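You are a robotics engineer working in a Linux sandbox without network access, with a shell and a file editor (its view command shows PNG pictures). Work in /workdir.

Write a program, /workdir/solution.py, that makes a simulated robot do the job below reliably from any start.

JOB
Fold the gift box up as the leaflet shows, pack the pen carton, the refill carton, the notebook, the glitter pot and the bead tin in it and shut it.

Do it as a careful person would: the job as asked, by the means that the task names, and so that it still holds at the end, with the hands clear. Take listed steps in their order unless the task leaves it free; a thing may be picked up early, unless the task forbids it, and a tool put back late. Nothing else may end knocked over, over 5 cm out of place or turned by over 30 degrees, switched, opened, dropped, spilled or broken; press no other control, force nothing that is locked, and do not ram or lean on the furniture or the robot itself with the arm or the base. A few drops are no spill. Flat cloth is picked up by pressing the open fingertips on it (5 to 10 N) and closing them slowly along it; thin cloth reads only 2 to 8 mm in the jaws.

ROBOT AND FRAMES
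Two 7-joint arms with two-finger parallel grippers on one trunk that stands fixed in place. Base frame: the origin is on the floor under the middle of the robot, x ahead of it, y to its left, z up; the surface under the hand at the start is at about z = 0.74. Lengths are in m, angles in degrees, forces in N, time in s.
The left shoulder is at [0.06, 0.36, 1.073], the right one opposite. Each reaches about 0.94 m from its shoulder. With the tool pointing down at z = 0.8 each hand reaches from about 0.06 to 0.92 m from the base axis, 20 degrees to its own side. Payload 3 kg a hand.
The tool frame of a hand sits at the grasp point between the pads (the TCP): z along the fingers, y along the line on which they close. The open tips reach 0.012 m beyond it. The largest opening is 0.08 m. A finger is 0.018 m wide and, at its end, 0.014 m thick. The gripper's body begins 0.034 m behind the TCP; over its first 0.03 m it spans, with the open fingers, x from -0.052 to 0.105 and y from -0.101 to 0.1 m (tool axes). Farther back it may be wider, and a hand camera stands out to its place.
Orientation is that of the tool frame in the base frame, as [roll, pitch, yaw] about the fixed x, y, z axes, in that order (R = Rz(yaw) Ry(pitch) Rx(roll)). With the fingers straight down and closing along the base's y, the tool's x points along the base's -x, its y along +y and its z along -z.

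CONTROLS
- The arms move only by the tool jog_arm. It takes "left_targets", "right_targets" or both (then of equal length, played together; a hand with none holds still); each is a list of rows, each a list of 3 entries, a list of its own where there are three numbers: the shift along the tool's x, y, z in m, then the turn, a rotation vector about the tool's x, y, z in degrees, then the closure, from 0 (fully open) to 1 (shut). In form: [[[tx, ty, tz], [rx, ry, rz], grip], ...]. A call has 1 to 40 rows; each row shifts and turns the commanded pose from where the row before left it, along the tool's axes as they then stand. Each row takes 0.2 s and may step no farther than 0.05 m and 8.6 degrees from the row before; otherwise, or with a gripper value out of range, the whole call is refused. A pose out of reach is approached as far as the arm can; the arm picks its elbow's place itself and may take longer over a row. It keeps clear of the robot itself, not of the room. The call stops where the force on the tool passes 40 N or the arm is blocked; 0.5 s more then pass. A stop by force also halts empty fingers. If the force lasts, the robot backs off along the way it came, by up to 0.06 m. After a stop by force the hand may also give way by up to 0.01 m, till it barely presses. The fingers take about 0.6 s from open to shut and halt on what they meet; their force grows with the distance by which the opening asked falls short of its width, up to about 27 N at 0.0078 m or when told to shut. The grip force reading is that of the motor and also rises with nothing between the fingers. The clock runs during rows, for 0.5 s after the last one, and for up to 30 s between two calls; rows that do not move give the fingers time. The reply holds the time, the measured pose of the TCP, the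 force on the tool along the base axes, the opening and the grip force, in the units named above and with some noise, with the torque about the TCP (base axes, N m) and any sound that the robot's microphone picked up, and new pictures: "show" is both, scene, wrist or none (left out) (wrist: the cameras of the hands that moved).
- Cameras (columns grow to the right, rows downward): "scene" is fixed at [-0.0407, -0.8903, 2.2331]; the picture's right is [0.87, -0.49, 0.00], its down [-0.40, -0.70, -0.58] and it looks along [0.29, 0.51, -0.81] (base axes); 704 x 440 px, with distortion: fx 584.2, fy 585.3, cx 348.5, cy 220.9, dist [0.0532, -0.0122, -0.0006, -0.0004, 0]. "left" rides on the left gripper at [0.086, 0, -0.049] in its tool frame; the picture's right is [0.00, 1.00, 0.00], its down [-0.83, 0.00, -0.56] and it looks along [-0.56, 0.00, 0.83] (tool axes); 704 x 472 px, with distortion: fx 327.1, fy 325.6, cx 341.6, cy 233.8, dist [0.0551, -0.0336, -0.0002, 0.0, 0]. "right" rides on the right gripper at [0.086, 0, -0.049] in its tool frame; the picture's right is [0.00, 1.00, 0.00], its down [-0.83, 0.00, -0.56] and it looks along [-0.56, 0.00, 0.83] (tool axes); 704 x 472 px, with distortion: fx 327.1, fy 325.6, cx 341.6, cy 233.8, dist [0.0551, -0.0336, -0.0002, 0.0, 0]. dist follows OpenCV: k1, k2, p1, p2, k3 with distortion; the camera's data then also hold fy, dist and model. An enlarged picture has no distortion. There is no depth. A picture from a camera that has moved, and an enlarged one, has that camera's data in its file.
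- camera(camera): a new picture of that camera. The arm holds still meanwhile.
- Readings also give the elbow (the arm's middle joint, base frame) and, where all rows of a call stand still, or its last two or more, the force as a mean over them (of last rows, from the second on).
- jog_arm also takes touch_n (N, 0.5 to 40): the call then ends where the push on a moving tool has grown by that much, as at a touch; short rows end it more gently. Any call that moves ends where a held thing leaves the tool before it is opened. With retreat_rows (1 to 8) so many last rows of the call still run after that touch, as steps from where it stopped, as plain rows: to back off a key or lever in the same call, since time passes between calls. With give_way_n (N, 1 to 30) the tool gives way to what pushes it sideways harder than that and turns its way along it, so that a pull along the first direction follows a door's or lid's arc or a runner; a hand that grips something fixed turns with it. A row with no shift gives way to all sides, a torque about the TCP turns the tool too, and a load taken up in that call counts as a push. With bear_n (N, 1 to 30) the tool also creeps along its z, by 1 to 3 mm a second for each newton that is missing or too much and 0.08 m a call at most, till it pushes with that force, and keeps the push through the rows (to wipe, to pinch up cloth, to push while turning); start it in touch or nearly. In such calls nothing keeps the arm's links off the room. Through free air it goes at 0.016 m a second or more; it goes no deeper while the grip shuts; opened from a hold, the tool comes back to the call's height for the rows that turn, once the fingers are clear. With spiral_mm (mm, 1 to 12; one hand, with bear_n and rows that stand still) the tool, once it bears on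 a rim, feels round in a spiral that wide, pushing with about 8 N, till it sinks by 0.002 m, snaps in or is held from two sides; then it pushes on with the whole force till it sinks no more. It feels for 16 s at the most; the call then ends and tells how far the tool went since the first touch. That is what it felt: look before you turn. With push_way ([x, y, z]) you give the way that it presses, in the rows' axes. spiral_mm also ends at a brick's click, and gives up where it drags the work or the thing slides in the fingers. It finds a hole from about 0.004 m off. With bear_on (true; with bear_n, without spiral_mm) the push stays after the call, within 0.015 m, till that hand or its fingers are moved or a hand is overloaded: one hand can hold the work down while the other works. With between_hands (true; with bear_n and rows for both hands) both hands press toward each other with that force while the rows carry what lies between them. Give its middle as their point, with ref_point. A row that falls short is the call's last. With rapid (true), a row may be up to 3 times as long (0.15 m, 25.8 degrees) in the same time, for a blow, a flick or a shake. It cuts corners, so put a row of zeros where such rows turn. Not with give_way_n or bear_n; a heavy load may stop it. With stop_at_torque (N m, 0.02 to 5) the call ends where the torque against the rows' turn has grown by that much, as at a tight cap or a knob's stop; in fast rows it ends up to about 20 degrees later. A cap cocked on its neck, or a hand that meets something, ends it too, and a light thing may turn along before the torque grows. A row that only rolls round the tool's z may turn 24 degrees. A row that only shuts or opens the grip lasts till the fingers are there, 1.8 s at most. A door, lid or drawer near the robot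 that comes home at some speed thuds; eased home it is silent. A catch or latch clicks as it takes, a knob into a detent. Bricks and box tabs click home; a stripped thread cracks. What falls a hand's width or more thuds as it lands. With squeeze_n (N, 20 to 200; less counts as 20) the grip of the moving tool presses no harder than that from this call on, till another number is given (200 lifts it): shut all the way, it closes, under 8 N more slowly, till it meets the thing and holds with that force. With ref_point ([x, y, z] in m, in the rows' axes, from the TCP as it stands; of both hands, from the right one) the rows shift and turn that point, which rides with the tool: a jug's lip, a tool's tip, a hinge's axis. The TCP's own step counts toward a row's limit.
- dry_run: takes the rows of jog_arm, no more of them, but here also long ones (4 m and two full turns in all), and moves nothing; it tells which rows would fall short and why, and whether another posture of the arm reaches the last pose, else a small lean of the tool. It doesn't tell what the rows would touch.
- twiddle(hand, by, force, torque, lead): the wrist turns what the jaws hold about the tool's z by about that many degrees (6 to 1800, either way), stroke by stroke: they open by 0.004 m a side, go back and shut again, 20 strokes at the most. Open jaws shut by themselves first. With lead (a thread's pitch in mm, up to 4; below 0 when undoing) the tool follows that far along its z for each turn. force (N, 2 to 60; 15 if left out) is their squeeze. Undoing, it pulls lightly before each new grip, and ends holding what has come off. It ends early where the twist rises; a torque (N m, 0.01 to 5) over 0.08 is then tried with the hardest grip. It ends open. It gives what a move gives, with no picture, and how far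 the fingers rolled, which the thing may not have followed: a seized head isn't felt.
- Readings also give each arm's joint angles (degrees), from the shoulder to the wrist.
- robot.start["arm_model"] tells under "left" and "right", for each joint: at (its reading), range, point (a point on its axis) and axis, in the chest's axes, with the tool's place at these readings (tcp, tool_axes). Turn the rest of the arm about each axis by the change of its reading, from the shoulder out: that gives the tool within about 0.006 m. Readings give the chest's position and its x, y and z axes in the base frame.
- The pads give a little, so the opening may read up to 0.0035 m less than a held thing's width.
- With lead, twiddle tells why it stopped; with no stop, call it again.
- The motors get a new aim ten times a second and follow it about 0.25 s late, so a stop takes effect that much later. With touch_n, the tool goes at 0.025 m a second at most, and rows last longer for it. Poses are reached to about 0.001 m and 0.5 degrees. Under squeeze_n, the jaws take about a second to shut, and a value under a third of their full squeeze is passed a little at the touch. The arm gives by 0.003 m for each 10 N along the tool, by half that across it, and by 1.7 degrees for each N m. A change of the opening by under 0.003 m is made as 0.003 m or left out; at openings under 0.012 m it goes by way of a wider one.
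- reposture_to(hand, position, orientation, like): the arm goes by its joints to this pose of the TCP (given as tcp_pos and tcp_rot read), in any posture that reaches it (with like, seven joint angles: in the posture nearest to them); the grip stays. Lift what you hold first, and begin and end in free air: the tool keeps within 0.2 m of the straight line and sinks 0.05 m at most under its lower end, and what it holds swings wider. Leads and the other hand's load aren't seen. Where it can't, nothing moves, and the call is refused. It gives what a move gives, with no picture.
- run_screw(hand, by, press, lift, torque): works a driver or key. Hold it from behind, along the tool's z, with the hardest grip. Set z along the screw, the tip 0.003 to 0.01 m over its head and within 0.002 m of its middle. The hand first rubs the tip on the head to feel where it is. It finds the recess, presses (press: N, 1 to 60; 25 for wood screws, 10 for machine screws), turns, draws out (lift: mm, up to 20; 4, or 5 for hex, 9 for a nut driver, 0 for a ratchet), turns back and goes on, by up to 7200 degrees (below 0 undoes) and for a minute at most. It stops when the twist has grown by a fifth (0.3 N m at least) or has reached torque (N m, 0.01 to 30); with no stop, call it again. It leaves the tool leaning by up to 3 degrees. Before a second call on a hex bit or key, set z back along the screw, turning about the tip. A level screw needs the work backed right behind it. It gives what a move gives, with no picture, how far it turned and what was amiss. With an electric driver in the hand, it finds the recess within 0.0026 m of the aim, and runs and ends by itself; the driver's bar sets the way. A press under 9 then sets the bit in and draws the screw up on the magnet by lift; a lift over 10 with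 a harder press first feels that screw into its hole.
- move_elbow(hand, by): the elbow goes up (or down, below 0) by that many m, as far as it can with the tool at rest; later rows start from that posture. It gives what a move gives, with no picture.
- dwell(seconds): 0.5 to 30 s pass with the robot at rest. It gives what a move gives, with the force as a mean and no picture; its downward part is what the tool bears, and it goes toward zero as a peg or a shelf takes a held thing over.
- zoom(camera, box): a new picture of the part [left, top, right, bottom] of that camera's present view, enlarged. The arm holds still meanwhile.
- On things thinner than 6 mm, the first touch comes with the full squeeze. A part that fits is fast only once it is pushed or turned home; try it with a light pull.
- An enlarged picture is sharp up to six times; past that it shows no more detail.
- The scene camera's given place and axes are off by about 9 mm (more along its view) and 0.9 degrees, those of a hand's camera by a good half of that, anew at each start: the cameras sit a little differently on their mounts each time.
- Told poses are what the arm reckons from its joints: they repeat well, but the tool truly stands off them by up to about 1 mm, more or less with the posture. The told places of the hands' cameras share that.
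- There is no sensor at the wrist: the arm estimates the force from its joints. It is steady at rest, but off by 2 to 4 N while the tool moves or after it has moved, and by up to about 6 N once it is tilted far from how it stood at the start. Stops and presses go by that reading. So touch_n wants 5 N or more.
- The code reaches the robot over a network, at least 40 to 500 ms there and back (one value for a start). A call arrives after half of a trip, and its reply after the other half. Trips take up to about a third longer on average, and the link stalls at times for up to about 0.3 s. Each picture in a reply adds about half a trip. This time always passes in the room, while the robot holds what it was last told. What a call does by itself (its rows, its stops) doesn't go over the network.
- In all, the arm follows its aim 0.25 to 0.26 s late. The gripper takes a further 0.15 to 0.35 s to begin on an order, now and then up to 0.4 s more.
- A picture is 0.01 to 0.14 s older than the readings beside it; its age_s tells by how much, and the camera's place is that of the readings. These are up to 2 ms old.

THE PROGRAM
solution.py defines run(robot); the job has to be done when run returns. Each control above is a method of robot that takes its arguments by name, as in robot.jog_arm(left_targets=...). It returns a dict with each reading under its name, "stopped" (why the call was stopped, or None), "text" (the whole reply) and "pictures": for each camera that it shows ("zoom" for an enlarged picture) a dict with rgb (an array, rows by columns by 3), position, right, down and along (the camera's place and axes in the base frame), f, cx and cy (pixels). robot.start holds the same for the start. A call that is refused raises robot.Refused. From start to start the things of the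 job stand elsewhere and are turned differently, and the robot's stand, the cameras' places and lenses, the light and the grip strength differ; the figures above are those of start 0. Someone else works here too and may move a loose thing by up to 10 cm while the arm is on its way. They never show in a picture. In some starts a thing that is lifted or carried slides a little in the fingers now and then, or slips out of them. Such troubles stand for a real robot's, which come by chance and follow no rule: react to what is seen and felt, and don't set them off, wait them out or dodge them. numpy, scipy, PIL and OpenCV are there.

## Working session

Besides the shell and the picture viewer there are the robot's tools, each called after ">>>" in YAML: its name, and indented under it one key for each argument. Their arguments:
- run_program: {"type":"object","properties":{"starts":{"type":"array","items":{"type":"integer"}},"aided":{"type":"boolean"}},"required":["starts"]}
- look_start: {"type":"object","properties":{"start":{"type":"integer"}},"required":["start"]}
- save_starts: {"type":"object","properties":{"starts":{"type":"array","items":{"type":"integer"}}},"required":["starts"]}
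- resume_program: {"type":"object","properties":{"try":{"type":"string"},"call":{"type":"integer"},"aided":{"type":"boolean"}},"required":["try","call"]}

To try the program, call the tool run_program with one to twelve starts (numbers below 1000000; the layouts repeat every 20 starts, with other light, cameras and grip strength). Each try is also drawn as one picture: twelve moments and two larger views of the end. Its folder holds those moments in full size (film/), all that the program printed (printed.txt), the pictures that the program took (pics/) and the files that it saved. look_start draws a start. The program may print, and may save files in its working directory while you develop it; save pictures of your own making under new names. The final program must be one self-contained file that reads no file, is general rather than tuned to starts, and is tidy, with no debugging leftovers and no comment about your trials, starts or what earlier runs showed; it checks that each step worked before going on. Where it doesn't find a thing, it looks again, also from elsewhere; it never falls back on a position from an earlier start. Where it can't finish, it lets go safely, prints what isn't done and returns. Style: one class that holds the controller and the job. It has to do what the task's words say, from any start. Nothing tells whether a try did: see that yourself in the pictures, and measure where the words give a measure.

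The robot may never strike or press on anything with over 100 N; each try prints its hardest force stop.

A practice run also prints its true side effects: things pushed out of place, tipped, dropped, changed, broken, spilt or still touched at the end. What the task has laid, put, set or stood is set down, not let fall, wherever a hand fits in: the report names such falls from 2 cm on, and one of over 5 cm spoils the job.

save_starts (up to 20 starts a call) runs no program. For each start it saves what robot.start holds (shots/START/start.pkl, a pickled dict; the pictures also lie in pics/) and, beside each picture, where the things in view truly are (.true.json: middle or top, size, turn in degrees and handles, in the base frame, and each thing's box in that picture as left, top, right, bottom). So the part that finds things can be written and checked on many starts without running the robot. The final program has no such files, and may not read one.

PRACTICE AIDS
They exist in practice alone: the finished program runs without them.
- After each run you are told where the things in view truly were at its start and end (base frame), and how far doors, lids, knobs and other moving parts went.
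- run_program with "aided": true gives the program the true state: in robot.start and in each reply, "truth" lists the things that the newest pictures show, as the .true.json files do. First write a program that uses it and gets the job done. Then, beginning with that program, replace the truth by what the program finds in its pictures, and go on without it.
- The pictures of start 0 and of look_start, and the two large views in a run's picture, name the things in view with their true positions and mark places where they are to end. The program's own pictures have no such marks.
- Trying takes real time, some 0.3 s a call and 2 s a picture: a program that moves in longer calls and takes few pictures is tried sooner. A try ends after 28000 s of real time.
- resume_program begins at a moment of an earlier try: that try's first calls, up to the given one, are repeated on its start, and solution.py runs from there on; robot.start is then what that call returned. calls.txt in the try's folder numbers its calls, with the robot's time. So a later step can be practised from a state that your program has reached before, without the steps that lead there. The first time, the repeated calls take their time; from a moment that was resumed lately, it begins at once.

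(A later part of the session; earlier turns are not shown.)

```bash
cd /workdir; ls; cat dev/lib.py; cat dev/mk.sh
```

```text
dev
pics
runs
shots
solution.py
start0
tmp
import json, math, pickle
import numpy as np, cv2
from scipy.spatial.transform import Rotation as Rot
np.set_printoptions(precision=4,suppress=True,linewidth=200)
def rx(a): return Rot.from_euler('x',a,degrees=True).as_matrix()
def ry(a): return Rot.from_euler('y',a,degrees=True).as_matrix()
def rz(a): return Rot.from_euler('z',a,degrees=True).as_matrix()
DOWN=np.diag([-1.,1,-1])
V=lambda *a: np.array(a,float)
MODEL={'left': {'at': [-13.81, -20.45, 0.92, 143.05, 0.55, 57.43, -13.31], 'point': [[0.06, 0.36, 0.0], [0.06, 0.36, 0.0], [-0.0472, 0.3336, 0.2961], [0.0281, 0.3508, 0.3249], [0.3866, 0.434, 0.1875], [0.3866, 0.434, 0.1875], [0.4722, 0.4539, 0.0805]], 'axis': [[0.0, 0.0, -1.0], [-0.2387, 0.9711, 0.0], [0.3393, 0.0834, -0.937], [-0.2241, 0.9746, 0.0056], [-0.8203, -0.1917, 0.5388], [-0.2291, 0.9734, -0.0025], [-0.0001, 0.0025, 1.0]], 'tcp': [0.4722, 0.4537, -0.0195]}, 'right': {'at': [29.17, 20.05, 4.71, 99.95, -1.87, 60.09, 34.54], 'point': [[0.06, -0.36, 0.0], [0.06, -0.36, 0.0], [0.1546, -0.3072, 0.2968], [0.2187, -0.2636, 0.2686], [0.5283, -0.0538, 0.1485], [0.5283, -0.0538, 0.1485], [0.6008, -0.004, 0.0415]], 'axis': [[0.0, 0.0, 1.0], [-0.4875, 0.8731, 0.0], [0.2994, 0.1672, 0.9394], [-0.5532, 0.8326, 0.0282], [0.714, 0.4913, -0.4989], [-0.567, 0.8237, -0.0002], [-0.0002, -0.0003, -1.0]], 'tcp': [0.6008, -0.004, -0.0585]}}
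class Quit(Exception): pass
class Dev:
    def __init__(s,robot,frame=None):
        s.r=robot; s.last=robot.start; s.cmd={}; s.grip={}; s.T={}; s.n=0
        for h in('left','right'):
            s.cmd[h]=s.meas(h); s.grip[h]=float(np.clip(1-robot.start[h+'_width']/0.08,0,1))
            if s.grip[h]<0.01: s.grip[h]=0.
            if s.grip[h]>0.98: s.grip[h]=1.
        s.note(robot.start); s.model=robot.start.get('arm_model') or MODEL
        if frame is not None: s.setframe(*frame)
        elif 'gift box' in s.T: s.truthframe()
    def setframe(s,x,y,yaw): s.o=V(x,y,0.74); s.B=rz(yaw); s.yaw=yaw
    def truthframe(s):
        b=s.T['gift box']; s.setframe(b['centre'][0],b['centre'][1],(b['yaw']+360)%360-180)
    def note(s,r):
        if 'left_tcp_pos' in r and 'right_tcp_pos' in r: s.last=r
        else: s.last={**s.last,**r}
        t=r.get('truth')
        if t:
            s.fresh=[x['name'] for x in t]
            for x in t: s.T[x['name']]=x
        return r
    def meas(s,h):
        return V(*s.last[h+'_tcp_pos']),Rot.from_euler('xyz',s.last[h+'_tcp_rot'],degrees=True).as_matrix()
    def W(s,p): return s.o+s.B@(np.array(p,float)/1000)
    def L(s,p): return 1000*s.B.T@(np.array(p,float)-s.o)
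    def tip(s,h):
        p,R=s.meas(h); return s.L(p+R@V(0,0,0.012))
    def pose(s,p,R,off=(0,0,12)):
        """tool point off (mm) at box point p (mm), R in box axes"""
        Rw=s.B@R; return s.W(p)-Rw@(np.array(off,float)/1000),Rw
    def path(s,h,way,v,w):
        p,R=s.cmd[h]; g=s.grip[h]; out=[]
        for q in way:
            p2,R2=q[0],q[1]; g2=q[2] if len(q)>2 and q[2] is not None else g
            rv=Rot.from_matrix(R.T@R2).as_rotvec()
            n=max(1,math.ceil(np.linalg.norm(p2-p)/(v*0.2)-1e-6),math.ceil(np.degrees(np.linalg.norm(rv))/(w*0.2)-1e-6))
            for k in range(1,n+1): out.append((p+(p2-p)*k/n,R@Rot.from_rotvec(rv*k/n).as_matrix(),g2))
            p,R,g=p2,R2,g2
        return out
    def move(s,left=None,right=None,v=0.2,w=40,quiet=True,**o):
        P={h:s.path(h,way,v,w) for h,way in(('left',left),('right',right)) if way}
        n=max(len(p) for p in P.values())
        for h in P: P[h]+= [P[h][-1]]*(n-len(P[h]))
        for i in range(0,n,40):
            a={}
            for h in P:
                p,R=s.cmd[h]; rows=[]
                for p2,R2,g in P[h][i:i+40]:
                    rows.append([(R.T@(p2-p)).tolist(),Rot.from_matrix(R.T@R2).as_rotvec(degrees=True).tolist(),float(g)]); p,R=p2,R2
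                a[h+'_targets']=rows; s.cmd[h]=(p,R); s.grip[h]=g
            r=s.note(s.r.jog_arm(**a,**o)); s.n+=1
            if not quiet: print(r['text'])
            if r['stopped']:
                print('  call',s.n,r['stopped'].replace('the force on the tool passed its limit','')[:70].split('(the read')[0])
                for h in P: s.cmd[h]=s.meas(h)
                return r
            for h in P:
                e=np.linalg.norm(s.meas(h)[0]-s.cmd[h][0])
                if e>0.032: print([l for l in r['text'].split('\n') if not l.startswith(('left_','right_','chest','time_s','truth'))],f'call {s.n} {h} off by {e:.3f} q {s.last[h+"_joint angles"]}'); raise Quit
        return r
    def state(s,tag=''):
        print(tag,'n',s.n,'t',s.last['time_s'],' '.join(f"{h[0]} tip {s.tip(h).round(1)} F {(s.B.T@V(*s.last[h+'_wrist_force'])).round(1)} w {s.last[h+'_width']}" for h in('left','right')))
    def angles(s,tag=''):
        b=s.T['gift box']
        print(tag,'n',s.n,'box',s.L(b['centre']).round(0),round((b['yaw']-s.yaw+360)%360-180,1),'tilt',b['tilt'],{n[9:]:s.T[n]['now'] for n in s.fresh if 'now' in s.T[n] and abs(s.T[n]['now'])>0.5})
    def cam(s,c):
        s.n+=1; return s.note(s.r.camera(camera=c))['pictures'][c]
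    def zoomat(s,c,pw,half):
        k=s.camd(c); d=pw-V(*k['position']); z=d@V(*k['along'])
        u=k['cx']+k['f']*(d@V(*k['right']))/z; vv=k['cy']+k['f']*(d@V(*k['down']))/z; r=k['f']*half/z
        H,W=k['rgb'].shape[:2]; a=H/W
        s.n+=1
        return s.note(s.r.zoom(camera=c,box=[max(0,u-r),max(0,vv-r*a),min(W,u+r),min(H,vv+r*a)]))['pictures']['zoom']
    def camd(s,c):
        if c=='scene':
            if not hasattr(s,'sc'): s.sc=s.r.start.get('pictures',{}).get('scene') or s.cam('scene')
            return s.sc
        p,R=s.meas(c)
        return dict(position=p+R@V(.086,0,-.049),right=R@V(0,1,0),down=R@V(-.827,0,-.562),along=R@V(-.562,0,.827),f=327,cx=342,cy=234,rgb=np.zeros((472,704)))
    def snap(s,tag='',p=(0,0,20),half=0.25,c='scene'):
        s.zoomat(c,s.W(p),half); s.angles(tag)
def run(robot):
    try: main(robot)
    except Quit: pass
#!/bin/bash
cat /workdir/dev/lib.py - > /workdir/solution.py
```

```bash
cd /workdir; cat dev/h1.py; tail -30 runs/048_start8/solution.py
```

```text
Z=V(0,0,1); SH={'left':V(.06,.36,0),'right':V(.06,-.36,0)}; SG={'left':1,'right':-1}; OTHER={'left':'right','right':'left'}
def U(a): return V(np.cos(np.radians(a)),np.sin(np.radians(a)))
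def N(a): return U(a+90)
def edge(L,th): return V(0,1.45)+L*U(th)-1.45*N(th)
def ang(d,name): return d.T['gift box '+name]['now']
def turn(v): return Rot.from_rotvec(v,degrees=True).as_matrix()
def tool(cam,top=(0,0)):
    """camera toward cam; top of the hand leaning by |top| degrees toward top"""
    x=V(cam[0],cam[1],0)/np.hypot(*cam); return turn(V(-top[1],top[0],0))@np.stack([x,np.cross(-Z,x),-Z],1)
def jac(d,h):
    m=d.model[h]; q=d.last[h+'_joint angles']; P=np.array(m['point']); A=np.array(m['axis']); t=np.array(m['tcp'])
    for i in range(7):
        R=Rot.from_rotvec(A[i]*np.radians(q[i]-m['at'][i])).as_matrix()
        P[i+1:]=(P[i+1:]-P[i])@R.T+P[i]; A[i+1:]=A[i+1:]@R.T; t=R@(t-P[i])+P[i]
    return np.vstack([np.cross(A,t-P).T,A.T])
def load(d,h,pose,F,at):
    p,R=pose[:2]; F=d.B@V(*F); W=np.r_[F,np.cross(d.W(at)-p,F)]; J=jac(d,h)
    e=J@(V(.5,.5,.5,.5,1.4,1.4,1.4)/1000*(J.T@W)); e[:3]+=R@(V(.145,.145,.29)/1000*(R.T@F)); e[3:]+=np.radians(1.7)*W[3:]
    return (p+e[:3],Rot.from_rotvec(e[3:]).as_matrix()@R)+tuple(pose[2:])
def place(d,h,at,R,off=(0,0,12),w=None,F=None):
    P=d.pose(at,R,off)+(None if w is None else float(np.clip(1-w/80,0,1)),)
    return P if F is None else load(d,h,P,F,at)
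def split(h,p,R):
    a=np.cross(Z,-R[:,2]); s=np.linalg.norm(a); tilt=a/max(s,1e-9)*np.degrees(np.arctan2(s,-R[2,2])); x=turn(-tilt)@R[:,0]
    az=np.degrees(np.arctan2(*(p-SH[h])[1::-1])); q7=(SG[h]*(np.degrees(np.arctan2(x[1],x[0]))-az-180)+225)%360-225
    return tilt,az+180+SG[h]*q7
def travel(d,h,P,z=0.835,v=0.25):
    """up, across and down to P, turning the wrist the way that its range allows"""
    p0,R0=d.cmd[h]; p1,R1=P[:2]; t0,y0=split(h,p0,R0); t1,y1=split(h,p1,R1); way=[]
    a=V(p0[0],p0[1],max(p0[2],z)); b=V(p1[0],p1[1],max(p1[2],z))
    if a[2]>p0[2]+1e-4: way.append((a,R0))
    n=int(max(np.linalg.norm(b-a)/0.045,np.hypot(y1-y0,np.linalg.norm(t1-t0))/8))+1
    for k in np.arange(1,n+1)/n: way.append((a+(b-a)*k,turn(t0+(t1-t0)*k)@tool(U(y0+(y1-y0)*k)),P[2]))
    return d.move(**{h:way+[P]},v=v,w=42)
def park(d,h):
    travel(d,h,(V(0.40,0.36,0.98) if h=='left' else V(0.40,-0.50,0.98),tool(U(180)),None))
def force(d,h,F0=0): return d.B.T@V(*d.last[h+'_wrist_force'])-F0
def hold(d,h,p,cam,top=(0,0),w=80,F=31,z=0.835):
    R=tool(cam,top); low=R.T@-Z; off=V(9*np.sign(round(low[0],3)),(w/2+14)*np.sign(round(low[1],3)),12)
    P=lambda z,F=None:place(d,h,V(p[0],p[1],z),R,off,w,F)
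    travel(d,h,P(12),z=z); F0=force(d,h)
    d.move(**{h:[P(3.2),P(3.2,(0,0,-F*0.8))]},v=0.02); f=force(d,h,F0)[2]
    d.move(**{h:[P(3.2,(0,0,-(F*1.8-f)))]},v=0.02); print(' hold %.0f'%f,force(d,h,F0).round(),end='')
    d.held=(h,P)
def unhold(d,z=150):
    h,P=d.held; d.move(**{h:[P(6)]},v=0.03); d.move(**{h:[P(z)]})
class Pad:
    def __init__(s,d,h,p,u,cam):
        s.d,s.h=d,h; s.p=V(p[0],p[1],0); s.u=V(u[0],u[1],0); s.cam=cam; s.s=np.sign(tool(cam)[:,1]@s.u); s.c=tool(cam)[:,0]
    def __call__(s,uz,F=None,w=80,lean=0,y=None,x=0,pitch=0,yaw=0):
        """pad corner x (toward the camera) at uz; pitch lowers the camera side, yaw brings the camera side inward"""
        at=s.p+s.u*uz[0]+Z*uz[1]+s.c*x
        R=turn(np.cross(s.u,s.c)*yaw)@turn(np.cross(Z,s.c)*pitch)@tool(s.cam,s.u[:2]*lean)
        return place(s.d,s.h,at,R,(x,s.s*(w/2 if y is None else y),12),w,None if F is None else s.u*F[0]+Z*F[1])
    def uz(s,y,x=0):
        p,R=s.d.meas(s.h); q=s.d.L(p+R@V(x,s.s*y,12)/1000)-s.p; return V(q@s.u,q[2])
    def f(s,F0): F=force(s.d,s.h,F0); return V(F@s.u,F[2]).round(1)
def lift(d,A,L,push=9,th1=36,name=None,dbg=False):
    h=A.h; w=80; k=dict(w=w,lean=2.1,x=-8.5,yaw=-5); F0=0; PM=16
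    def mv(way,tag=None,**o):
        r=d.move(**{h:way},**o,**({'show':'scene'} if tag and dbg else {}))
        if tag and dbg: print(' |',tag,A.uz(40,-8.5).round(1),A.uz(40,8.5)[1].round(1),A.f(F0),ang(d,name),end='')
    travel(d,h,A((L+3,8),**k)); F0=force(d,h)
    mv([A((L+3,0.6),**k),A((L+3,0.4),(0,-5),**k)],v=0.015); z0=A.uz(w/2,-8.5)[1]; dz=z0-0.1
    mv([A((L+3,dz),(0,-1),**k),A((L,dz),(0,-1),**k),A((L,dz),(-push*.7,-2),**k)],v=0.01); u,z=A.uz(w/2,-8.5); f=A.f(F0)[0]
    L2=u+0.04*f; print(' z0 %.1f z %.1f u %.1f f %.1f'%(z0,z,u-L,f),end='')
    way=[A((L2,dz),(-push,-1),**k)]
    for p in np.arange(2,PM+1,2): rise=17*np.sin(np.radians(p))+0.4; way.append(A((L2-rise**2/2/L,dz+rise),(-push,rise/6),**k,pitch=p))
    mv(way,'pitch',v=0.02,w=12)
    E=V(L2-0.3,dz+rise); F=(-push,0.8); th=np.degrees(rise/L); drop=rise-dz-0.4
    k.update(pitch=PM,yaw=0); way=[A(E,F,**k)]; E=V(E[0],dz+0.4); k.update(x=8.5,yaw=5)
    mv(way+[A(E,F,**k)],'yaw',w=20)
    way=[A(edge(L2,t)-V(0,drop),(-push*0.85,min(t/8,2.5)),**k) for t in np.arange(9,th1+1,3)]
    mv(way,'top',v=0.03)
    th=0.6*(th1-14); mv([A(edge(L2,t)-V(0,drop),(-push*(t-th)/(th1-th),0),**k) for t in np.linspace(th1,th,5)[1:]]+[A(edge(L2+5,th),**k),A((L2+5,40),**k)],v=0.05,show='scene')
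    b=d.T['gift box']; print(' rest',ang(d,name),d.L(b['centre']).round()[:2],np.round(d.last[h+'_joint angles']))
def sweep(d,A0,L,th0,th1,name=None):
    A=lambda *a,**k:A0(*a,pitch=16,**k); A.h=A0.h; A.f=A0.f
    h=A.h; mv=lambda way,**o:d.move(**{h:way},**o); E=edge(L,th0); z0=max(6.2,E[1]-9); gap=E[1]-z0
    travel(d,h,A((E[0]+4,z0)),z=0.78); F0=force(d,h); way=[]
    M=lambda th:min(0.005*(th-th0),0.07+0.0017*th)*1000
    for th in np.arange(th0,88,5):
        E=edge(L,th); T=M(th)/L; H=T/(U(th)[1]+0.35*U(th)[0]); way.append(A((E[0],min(E[1]-gap,L-10)),(-H,0.35*H*(th<65))))
    for th in np.linspace(92,th1,int((th1-92)/6)+2): way.append(A(edge(L-10,th),M(th)/(L-10)*N(th)))
    mv(way,v=0.05,show='scene'); print(' top',ang(d,name),A.f(F0),end='')
    r=0.6*(th1-14); E=edge(L,min(r,88))
    mv([A(edge(L-10,th)) for th in np.arange(th1-10,90,-10)]+[A((E[0]+5,L-10)),A((E[0]+5,80))],v=0.1,show='scene')
    b=d.T['gift box']; print(' rest',ang(d,name),d.L(b['centre']).round()[:2],round((b['yaw']-d.yaw+360)%360-180))
def frame(d): d.cam('scene'); d.truthframe()
def rest(d,h,y=190): travel(d,h,place(d,h,(0,SG[h]*y,110),tool((0,SG[h]),(0,10*SG[h]))))
def side(d,sx,push=10,dbg=False):
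    name='left side' if sx>0 else 'right side'; print(name,end=''); h='right' if sx>0 else 'left'; o=OTHER[h]
    frame(d); hold(d,o,(12*sx,68*SG[o]),(0,SG[o]),(0,19*SG[o]))
    for k in range(5):
        A=Pad(d,h,(91.5*sx,66*SG[h]),(sx,0),(0,SG[h]))
        if ang(d,name)>6: break
        lift(d,A,47.5,push,name=name,dbg=dbg); d.truthframe()
    else: raise Quit
    d.move(**{h:[A((55,40),pitch=16)]})
    unhold(d,12); hold(d,o,(-12*sx,66*SG[o]),(0,SG[o]),z=0.765)
    sweep(d,A,47.5,ang(d,name),135,name); rest(d,h); unhold(d,70); rest(d,o)
def ear(d,h,sx,sy,psi1=160):
    nm=('left ' if sx>0 else 'right ')+('front' if sy>0 else 'back')+' ear'
    sg=np.radians(ang(d,'left side' if sx>0 else 'right side')+4); er=V(sx*np.cos(sg),0,np.sin(sg)); n=V(-sx*np.sin(sg),0,np.cos(sg)); Y=V(0,sy,0)
    h0=V(91.5*sx,93.3*sy,1.45); zt=22; R=tool((0,sy),(0,12*sy)); pts=[]
    for psi in np.radians(np.r_[-22,np.arange(0,psi1,12),psi1]):
        e=np.cos(psi)*Y+np.sin(psi)*n; m=np.sin(psi)*Y-np.cos(psi)*n
        top=h0+46*er+36*e; mid=h0+25*er+36*e; mh=V(m[0],m[1],0)/np.linalg.norm(m[:2])
        C=[R@V(a*9,b*(14+0.25*(z-zt)),zt-z)+V(0,0,zt) for a in(-1,1) for b in(-1,1) for z in(zt,min(top[2],zt+45))]
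        c=V(mid[0],mid[1],0); c+=mh*(1.45-min((c+k-h0)@m for k in C))/(mh@m); pts.append(c+V(0,0,zt))
    P=lambda p,z=0:place(d,h,p+V(0,0,z),R,w=0)
    travel(d,h,P(pts[0])); F0=force(d,h); log=[]
    for a,b in((1,6),(6,10),(10,99)):
        d.move(**{h:[P(p) for p in pts[a:b]]},v=0.08,show='scene'); log.append((ang(d,nm),ang(d,'left side' if sx>0 else 'right side'),force(d,h,F0).round().tolist()))
    d.move(**{h:[P(p) for p in pts[-2:6:-1]]+[P(pts[7],70)]},v=0.12,show='scene')
    print(nm,log,'->',ang(d,nm))
def ears(d):
    for sy,h in((-1,'right'),(1,'left')):
        o=OTHER[h]; frame(d); hold(d,o,(0,70*SG[o]),(0,SG[o]),F=18)
        for sx in(-1,1): ear(d,h,sx,sy)
        rest(d,h); unhold(d,70); rest(d,o)
        if ang(d,name)>6: break
        lift(d,A,47.5,push,name=name,dbg=dbg); d.truthframe()
    else: raise Quit
    d.move(**{h:[A((55,40),pitch=16)]})
    unhold(d,12); hold(d,o,(-12*sx,66*SG[o]),(0,SG[o]),z=0.765)
    sweep(d,A,47.5,ang(d,name),135,name); rest(d,h); unhold(d,70); rest(d,o)
def ear(d,h,sx,sy,psi1=160):
    nm=('left ' if sx>0 else 'right ')+('front' if sy>0 else 'back')+' ear'
    sg=np.radians(ang(d,'left side' if sx>0 else 'right side')+4); er=V(sx*np.cos(sg),0,np.sin(sg)); n=V(-sx*np.sin(sg),0,np.cos(sg)); Y=V(0,sy,0)
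    h0=V(91.5*sx,93.3*sy,1.45); zt=22; R=tool((0,sy),(0,12*sy)); pts=[]
    for psi in np.radians(np.r_[-22,np.arange(0,psi1,12),psi1]):
        e=np.cos(psi)*Y+np.sin(psi)*n; m=np.sin(psi)*Y-np.cos(psi)*n
        top=h0+46*er+36*e; mid=h0+25*er+36*e; mh=V(m[0],m[1],0)/np.linalg.norm(m[:2])
        C=[R@V(a*9,b*(14+0.25*(z-zt)),zt-z)+V(0,0,zt) for a in(-1,1) for b in(-1,1) for z in(zt,min(top[2],zt+45))]
        c=V(mid[0],mid[1],0); c+=mh*(1.45-min((c+k-h0)@m for k in C))/(mh@m); pts.append(c+V(0,0,zt))
    P=lambda p,z=0:place(d,h,p+V(0,0,z),R,w=0)
    travel(d,h,P(pts[0])); F0=force(d,h); log=[]
    for a,b in((1,6),(6,10),(10,99)):
        d.move(**{h:[P(p) for p in pts[a:b]]},v=0.08,show='scene'); log.append((ang(d,nm),ang(d,'left side' if sx>0 else 'right side'),force(d,h,F0).round().tolist()))
    d.move(**{h:[P(p) for p in pts[-2:6:-1]]+[P(pts[7],70)]},v=0.12,show='scene')
    print(nm,log,'->',ang(d,nm))
def ears(d):
    for sy,h in((-1,'right'),(1,'left')):
        o=OTHER[h]; frame(d); hold(d,o,(0,70*SG[o]),(0,SG[o]),F=18)
        for sx in(-1,1): ear(d,h,sx,sy)
        rest(d,h); unhold(d,70); rest(d,o)
def main(robot):
    d=Dev(robot); frame(d); rest(d,'right'); rest(d,'left')
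    for sx in(-1,1): side(d,sx)
    d.snap('sides'); ears(d); d.snap('ears')
```

```bash
cd /workdir; cat dev/f7.py; sed -n '/^class Hinge/,/^def /p' runs/039_start8/solution.py; cat dev/vis.py; cat tmp/mont.py
```

```text
def U(a): return V(np.cos(np.radians(a)),np.sin(np.radians(a)))
def N(a): return U(a+90)
def edge(L,th): return V(0,1.45)+L*U(th)-1.45*N(th)
ARM={'left': None,'right': None}
def jac(d,h):
    m=d.model[h]; q=d.last[h+'_joint angles']; P=np.array(m['point']); A=np.array(m['axis']); t=np.array(m['tcp'])
    for i in range(7):
        R=Rot.from_rotvec(A[i]*np.radians(q[i]-m['at'][i])).as_matrix()
        P[i+1:]=(P[i+1:]-P[i])@R.T+P[i]; A[i+1:]=A[i+1:]@R.T; t=R@(t-P[i])+P[i]
    return np.vstack([np.cross(A,t-P).T,A.T])
def load(d,h,pose,F,at,M=(0,0,0)):
    """pose to ask for so that the hand stands at pose and pushes with F (box axes) at box point at"""
    p,R=pose[:2]; F=d.B@V(*F); W=np.r_[F,np.cross(d.W(at)-p,F)+d.B@V(*M)]; J=jac(d,h)
    e=J@(V(.5,.5,.5,.5,1.4,1.4,1.4)/1000*(J.T@W)); e[:3]+=R@(V(.145,.145,.29)/1000*(R.T@F)); e[3:]+=np.radians(1.7)*W[3:]
    return (p+e[:3],Rot.from_rotvec(e[3:]).as_matrix()@R)+tuple(pose[2:])
def loaded(H,tip,phi,wc,F=(0,0),at=None,M=0,t=0):
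    at=tip if at is None else at; Z=V(0,0,1)
    return load(H.d,H.h,H.P(*tip,phi,0,wc,t=t),H.u*F[0]+Z*F[1],H.p+H.u*at[0]+Z*at[1]+H.t*t,-H.t*M)
def foot(ub,phi):
    if phi<5.7: return V(ub,2.9)
    return V(ub-13,2.9)+13*U(phi)+1.3*-N(phi)
def leanmax(w): return min(31,np.degrees(np.arctan2(44.7,88-w/2))-3)
def stroke(L,th0,thmax,span=75):
    E=edge(L,th0); phi=-np.degrees(1.7/span) if E[1]<12 else 0.
    while True:
        ub=(E@U(phi)-span-foot(0,phi)@U(phi))/U(phi)[0]; h=(E-foot(ub,phi))@N(phi)
        if h<=26 or phi>30: break
        phi+=0.25
    ub=max(ub,-L-2); plan=[]; w=(E-foot(ub,phi))@U(phi)
    for th in np.arange(th0,thmax+0.01,0.25):
        if th<90+phi:
            E=edge(L,th)
            while (E-foot(ub,phi))@N(phi)>h and phi<leanmax(w): phi+=0.05
            if phi>leanmax(w):
                if th-phi<48: break
                phi=leanmax(w)
            w=(E-foot(ub,phi))@U(phi)
        else:
            phi=min(phi+0.1,leanmax(w))
            w=(edge(0,th)-foot(ub,phi))@N(th)/(U(phi)@N(th))
            r=(foot(ub,phi)+w*U(phi)-edge(0,th))@U(th)
            if th>125 and r<0.5*L or w<5 or (edge(L,th)+2.9*N(th)-foot(ub,phi))@U(phi)<0: break
        plan.append((th,phi,w,ub))
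    rows=[plan[0]]
    for q in plan[1:]:
        if abs(q[1]-rows[-1][1])>=2.5 or abs(q[2]-rows[-1][2])>=1.0 or q is plan[-1]: rows.append(q)
    return rows
def lever(H,L,th0,thmax=175,dbg=0,hold=0,span=75,fwant=11,verbose=True,press=24,push=4.5):
    d=H.d; mv=lambda way,**o:d.move(**{H.h:way},**o)
    rows=stroke(L,th0,thmax,span); _,ph0,w0,ub=rows[0]; fix=V(0,0,0); log=[]
    low=th0<20
    press,push,dw=(22,4.5,4.6) if th0<5 else (17,3.2,3.6) if low else (13,2,0)
    def st(ub,phi,w,wc,V_,up=0,Hh=0,M=0):
        B=foot(ub,phi)+V(0,up)+fix[:2]; return loaded(H,B+w/2*U(phi),phi+fix[2],wc,(-Hh,-V_),B-(13*U(phi) if phi>5.7 else 0),M)
    def feel():
        F=d.B.T@V(*d.last[H.h+'_wrist_force'])-F0; w=d.last[H.h+'_width']*1000; A,B=H.uz(w/2),H.uz(-w/2)
        return F@H.u,F[2],w,np.degrees(np.arctan2(A[1]-B[1],A[0]-B[0]))
    def note(t):
        h,v,w,p=feel(); log.append(f"{t} w{w:.1f} f{d.last[H.h+'_finger_force']:.0f} F{h:.0f},{v:.0f} p{p:.1f} a{ang(d,H.name)}")
    wo=min(80,w0+5)
    mv([st(ub,ph0,wo,wo,0,50),st(ub,ph0,wo,wo,0,6)])
    F0=d.B.T@V(*d.last[H.h+'_wrist_force'])
    mv([st(ub,ph0+0.3,wo,wo,0,1),st(ub,ph0+0.3,wo,wo,5)],v=0.015)
    wc=w0-0.7
    mv([st(ub,ph0+0.3,wo,wc,5),st(ub,ph0+0.3,w0+2,wc,5),st(ub,ph0+0.3,w0,wc,5),st(ub,ph0+0.3,w0,wc,5)])
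    w=feel()[2]; off=w-w0; fix[0]=H.uz(-w/2)[0]-foot(ub,ph0)[0]
    mv([st(ub,ph0+0.3,w,wc,press,Hh=push)]*2,v=0.015)
    for k in range(3):
        h,v,w,p=feel()
        if abs(v-press)<3 and (abs(p-ph0)<0.15 or not low): break
        fix+=V(0,(v-press)*0.3,(ph0-p)*0.9)
        mv([st(ub,ph0+0.3,w0+off,wc,press,Hh=push)]*2,v=0.005)
    fix[2]+=0.3
    note('press')
    if dw:
        wc-=max(3.1,dw-(feel()[2]-wc-0.2)); mv([st(ub,ph0,w0+off-0.4,wc,press,Hh=push)]*3); log.pop(); note('step')
    off=feel()[2]-w0
    way=[]; nxt=th0+dbg; done=[]
    for i,(th,phi,w,ub) in enumerate(rows):
        w+=off
        need=np.interp(th-phi,[25,45,90,120],[dw-1.6,1,0,1]) if low else np.interp(th-phi,[25,45,90,120],[2,0,-1,0.5])
        if rows[min(i+1,len(rows)-1)][2]+off-wc<need: wc=max(0,wc-3.1)
        way.append(st(ub,phi,w,wc,press,Hh=push,M=np.interp(th-th0,[0,10],[0,1])*np.interp(th,[100,160],[0.13,-0.1])))
        done.append((th,phi,w,ub,wc,way[-1]))
        if dbg and th>=nxt or i==len(rows)-1:
            r=mv(way+way[-1:],v=0.1,w=20); way=[]; nxt+=dbg
            note(f'[{th:.0f} w{w:.1f}]'); log.append(str(np.round(d.last[H.h+'_joint angles']).astype(int)))
            if r['stopped']: break
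    if hold: d.note(d.r.dwell(seconds=hold)); note('held')
    rest=max(0.6*(th-14),th0); k=min(i for i,q in enumerate(done) if q[0]>=min(th,rest+8))
    back=[st(ub,q[1],q[2],q[4],press*0.6,M=0.1) for q in done[k:][::-2]]
    th,phi,w,_,wc,_=done[k]
    mv(back+[st(ub,phi,w,wc,press*0.6),st(ub,phi,w,wc,2)],v=0.1,w=25)
    w2=min(80,w+24)
    mv([st(ub,phi,w,w2,0,1),st(ub,phi,(w+w2)/2,w2,0,2),st(ub,phi,w2,w2,0,3),st(ub+3,phi,w2,w2,0,10)],v=0.1)
    mv([st(ub+14,phi,80,80,0,45),st(ub+14,0,80,80,0,70)])
    d.cam('scene'); print(H.name,th0,'->',ang(d,H.name),d.L(d.T['gift box']['centre']).round()[:2],' | '.join(log) if verbose else '')
FLAPS={'right side':((-91.5,0),(-1,0),1,47.5),'left side':((91.5,0),(1,0),-1,47.5),
 'right lid wing':((-87,-245),(-1,0),1,39.5),'left lid wing':((87,-245),(1,0),-1,39.5),'lid flap':((0,-327.6),(0,-1),-1,40.1),'inner wall':((0,151.2),(0,1),1,45.3)}
def hinge(d,name,hand='right'):
    d.truthframe(); p,u,c,L=FLAPS[name]; return Hinge(d,hand,p,u,c,name),L
def ang(d,name): return d.T['gift box '+name]['now']
class Hinge:
    """u outward, t along, z up (mm); cam=+1: camera on the +t side (t = z x u)"""
    def __init__(s,d,hand,p,udir,cam,name,z0=0):
        s.d=d; s.h=hand; s.p=V(p[0],p[1],z0); s.u=V(udir[0],udir[1],0); s.t=np.cross(V(0,0,1),s.u); s.name=name
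        x=s.t*cam; z=V(0,0,-1); y=np.cross(z,x); s.R0=np.stack([x,y,z],1); s.s=float(np.sign(y@s.u))
    def P(s,u,z,phi,yoff=0,wc=None,t=0,zoff=12):
        """tool point yoff outward of the centre on the tip plane at (u,z); phi>0 leans the top inward"""
        R=Rot.from_rotvec(-s.t*phi,degrees=True).as_matrix()@s.R0
        return s.d.pose(s.p+s.u*u+s.t*t+V(0,0,z),R,(0,s.s*yoff,zoff))+((None if wc is None else float(np.clip(1-wc/80,0,1))),)
    def uz(s,yoff):
        p,R=s.d.meas(s.h); q=s.d.L(p+R@V(0,s.s*yoff,12)/1000)-s.p; return V(q@s.u,q[2])
    def st(s,tag):
        d=s.d; w=d.last[s.h+'_width']*1000; F=d.B.T@V(*d.last[s.h+'_wrist_force']); b=d.T['gift box']
        print(tag,'n',d.n,'A',s.uz(w/2).round(1),'B',s.uz(-w/2).round(1),'w',round(w,1),'f',d.last[s.h+'_finger_force'],'F',V(F@s.u,F[2]).round(1),'ang',d.T.get('gift box '+s.name,{}).get('now'),'box',d.L(b['centre']).round(0),round((b['yaw']-d.yaw+360)%360-180,1),b['tilt'])
def U(a): return V(np.cos(np.radians(a)),np.sin(np.radians(a)))
import json,numpy as np,cv2
from PIL import Image
def load(f):
    k=json.load(open(f.replace('.png','.json'))); k['rgb']=np.array(Image.open(f).convert('RGB')); return k
def proj(k,P):
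    d=np.asarray(P,float)-np.array(k['position']); z=d@np.array(k['along'])
    x=d@np.array(k['right'])/z; y=d@np.array(k['down'])/z
    if k.get('dist'):
        k1,k2,p1,p2,k3=k['dist']; r2=x*x+y*y; f=1+k1*r2+k2*r2*r2+k3*r2**3
        x,y=x*f+2*p1*x*y+p2*(r2+2*x*x),y*f+p1*(r2+2*y*y)+2*p2*x*y
    return np.stack([k['cx']+k['f']*x,k['cy']+k.get('fy',k['f'])*y],-1)
def rect(k,o,yaw,X,Y,z,res):
    """image rows: X increasing downward, cols: Y increasing right"""
    a=np.radians(yaw); xs=np.arange(X[0],X[1],res); ys=np.arange(Y[0],Y[1],res)
    xx,yy=np.meshgrid(xs,ys,indexing='ij')
    P=np.stack([o[0]+(np.cos(a)*xx-np.sin(a)*yy)/1000,o[1]+(np.sin(a)*xx+np.cos(a)*yy)/1000,np.full_like(xx,z)],-1)
    uv=proj(k,P).astype(np.float32)
    return cv2.remap(k['rgb'],uv[...,0],uv[...,1],cv2.INTER_CUBIC)
def grid(im,X,Y,res,step=20):
    im=im.copy()
    for x in range(int(X[0]),int(X[1]),step):
        r=int((x-X[0])/res); cv2.putText(im,str(x),(0,r+4),0,0.35,(0,0,255))
        for y in range(int(Y[0]),int(Y[1]),step):
            c=int((y-Y[0])/res); cv2.circle(im,(c,r),1,(0,0,255),-1)
    for y in range(int(Y[0]),int(Y[1]),step): cv2.putText(im,str(y),(int((y-Y[0])/res)-12,10),0,0.35,(0,0,255))
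    return im
import sys
from PIL import Image, ImageDraw
def mont(files,out,cols=2,scale=1.0,labels=None):
    ims=[Image.open(f).convert('RGB') if isinstance(f,str) else f for f in files]
    ims=[i.resize((int(i.width*scale),int(i.height*scale)),Image.LANCZOS) for i in ims]
    w=max(i.width for i in ims);h=max(i.height for i in ims)
    rows=(len(ims)+cols-1)//cols
    M=Image.new('RGB',(w*cols,h*rows))
    for k,i in enumerate(ims):
        M.paste(i,((k%cols)*w,(k//cols)*h))
        ImageDraw.Draw(M).text(((k%cols)*w+4,(k//cols)*h+4),labels[k] if labels else str(files[k])[-30:],fill=(255,255,0))
    M.save(out)
if __name__=='__main__':
    mont(sys.argv[4:],sys.argv[1],int(sys.argv[2]),float(sys.argv[3]))
```

```bash
cd /workdir; ls runs/048_start8/pics | tail -5; ls runs/048_start8/film; tail -5 runs/048_start8/calls.txt; cat runs/048_start8/printed.txt | tail -20; ls start0/pics; ls pics | head
```

```text
102_scene.png
103_scene.json
103_scene.png
108_zoom.json
108_zoom.png
00_0s.png
01_13s.png
02_31s.png
03_54s.png
04_69s.png
05_96s.png
06_105s.png
07_117s.png
08_129s.png
09_147s.png
10_157s.png
11_169s.png
92 164.4 s jog_arm
93 166.2 s jog_arm
94 167.3 s jog_arm
95 168.9 s jog_arm
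96 169.1 s zoom
right side hold 26 [ 4.  3. 30.] z0 0.9 z 0.9 u -0.7 f 4.6 rest 0.1 [ 1. -1.] [  8.  32.  32. 133.  -5.  13. -71.]
 z0 1.1 z 0.9 u -0.0 f 7.0 rest 12.3 [1. 0.] [  1.  35.  37. 132. -18.  15. -62.]
 hold 24 [ 1.  0. 31.] top 136.7 [6.7 4.2] rest 69.6 [0. 0.] 0
left side hold 25 [ 3.  1. 30.] z0 0.7 z 1.1 u 0.2 f 8.9 rest 11.2 [-1. -0.] [ 24.  31.  -8. 123.  46.  25. -93.]
 hold 30 [ 3. -2. 30.] top 135.7 [6.6 4.4] rest 69.0 [-1. -0.] -1
sides n 59 box [-1. -0.  1.] -1.0 tilt 0 {'left back ear': -1.1, 'right front ear': -0.8, 'left front ear': -1.1, 'right back ear': -0.8}
 hold 18 [ 2.  1. 18.]right back ear [(33.7, 87.5, [-2.0, -3.0, -0.0]), (97.9, 77.2, [-1.0, -4.0, -1.0]), (156.3, 65.3, [0.0, -1.0, 0.0])] -> 80.8
left back ear [(37.1, 85.0, [-1.0, -1.0, 1.0]), (94.6, 78.6, [-0.0, -2.0, -1.0]), (156.4, 64.7, [-1.0, -0.0, -1.0])] -> 81.3
 hold 20 [-1. -1. 20.]right front ear [(32.9, 86.3, [-1.0, 3.0, 1.0]), (92.5, 72.4, [-1.0, 3.0, -0.0]), (157.7, 65.4, [0.0, 2.0, -1.0])] -> 81.7
left front ear [(35.8, 83.5, [0.0, 1.0, -2.0]), (98.8, 80.1, [1.0, 2.0, -2.0]), (159.1, 63.5, [1.0, 1.0, -1.0])] -> 82.2
ears n 96 box [1. 0. 1.] 0.0 tilt 0 {'left front ear': 82.2, 'right front ear': 81.7, 'right back ear': 80.7, 'left back ear': 81.2}
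000_left.json
000_left.png
000_right.json
000_right.png
000_scene.json
000_scene.png
```

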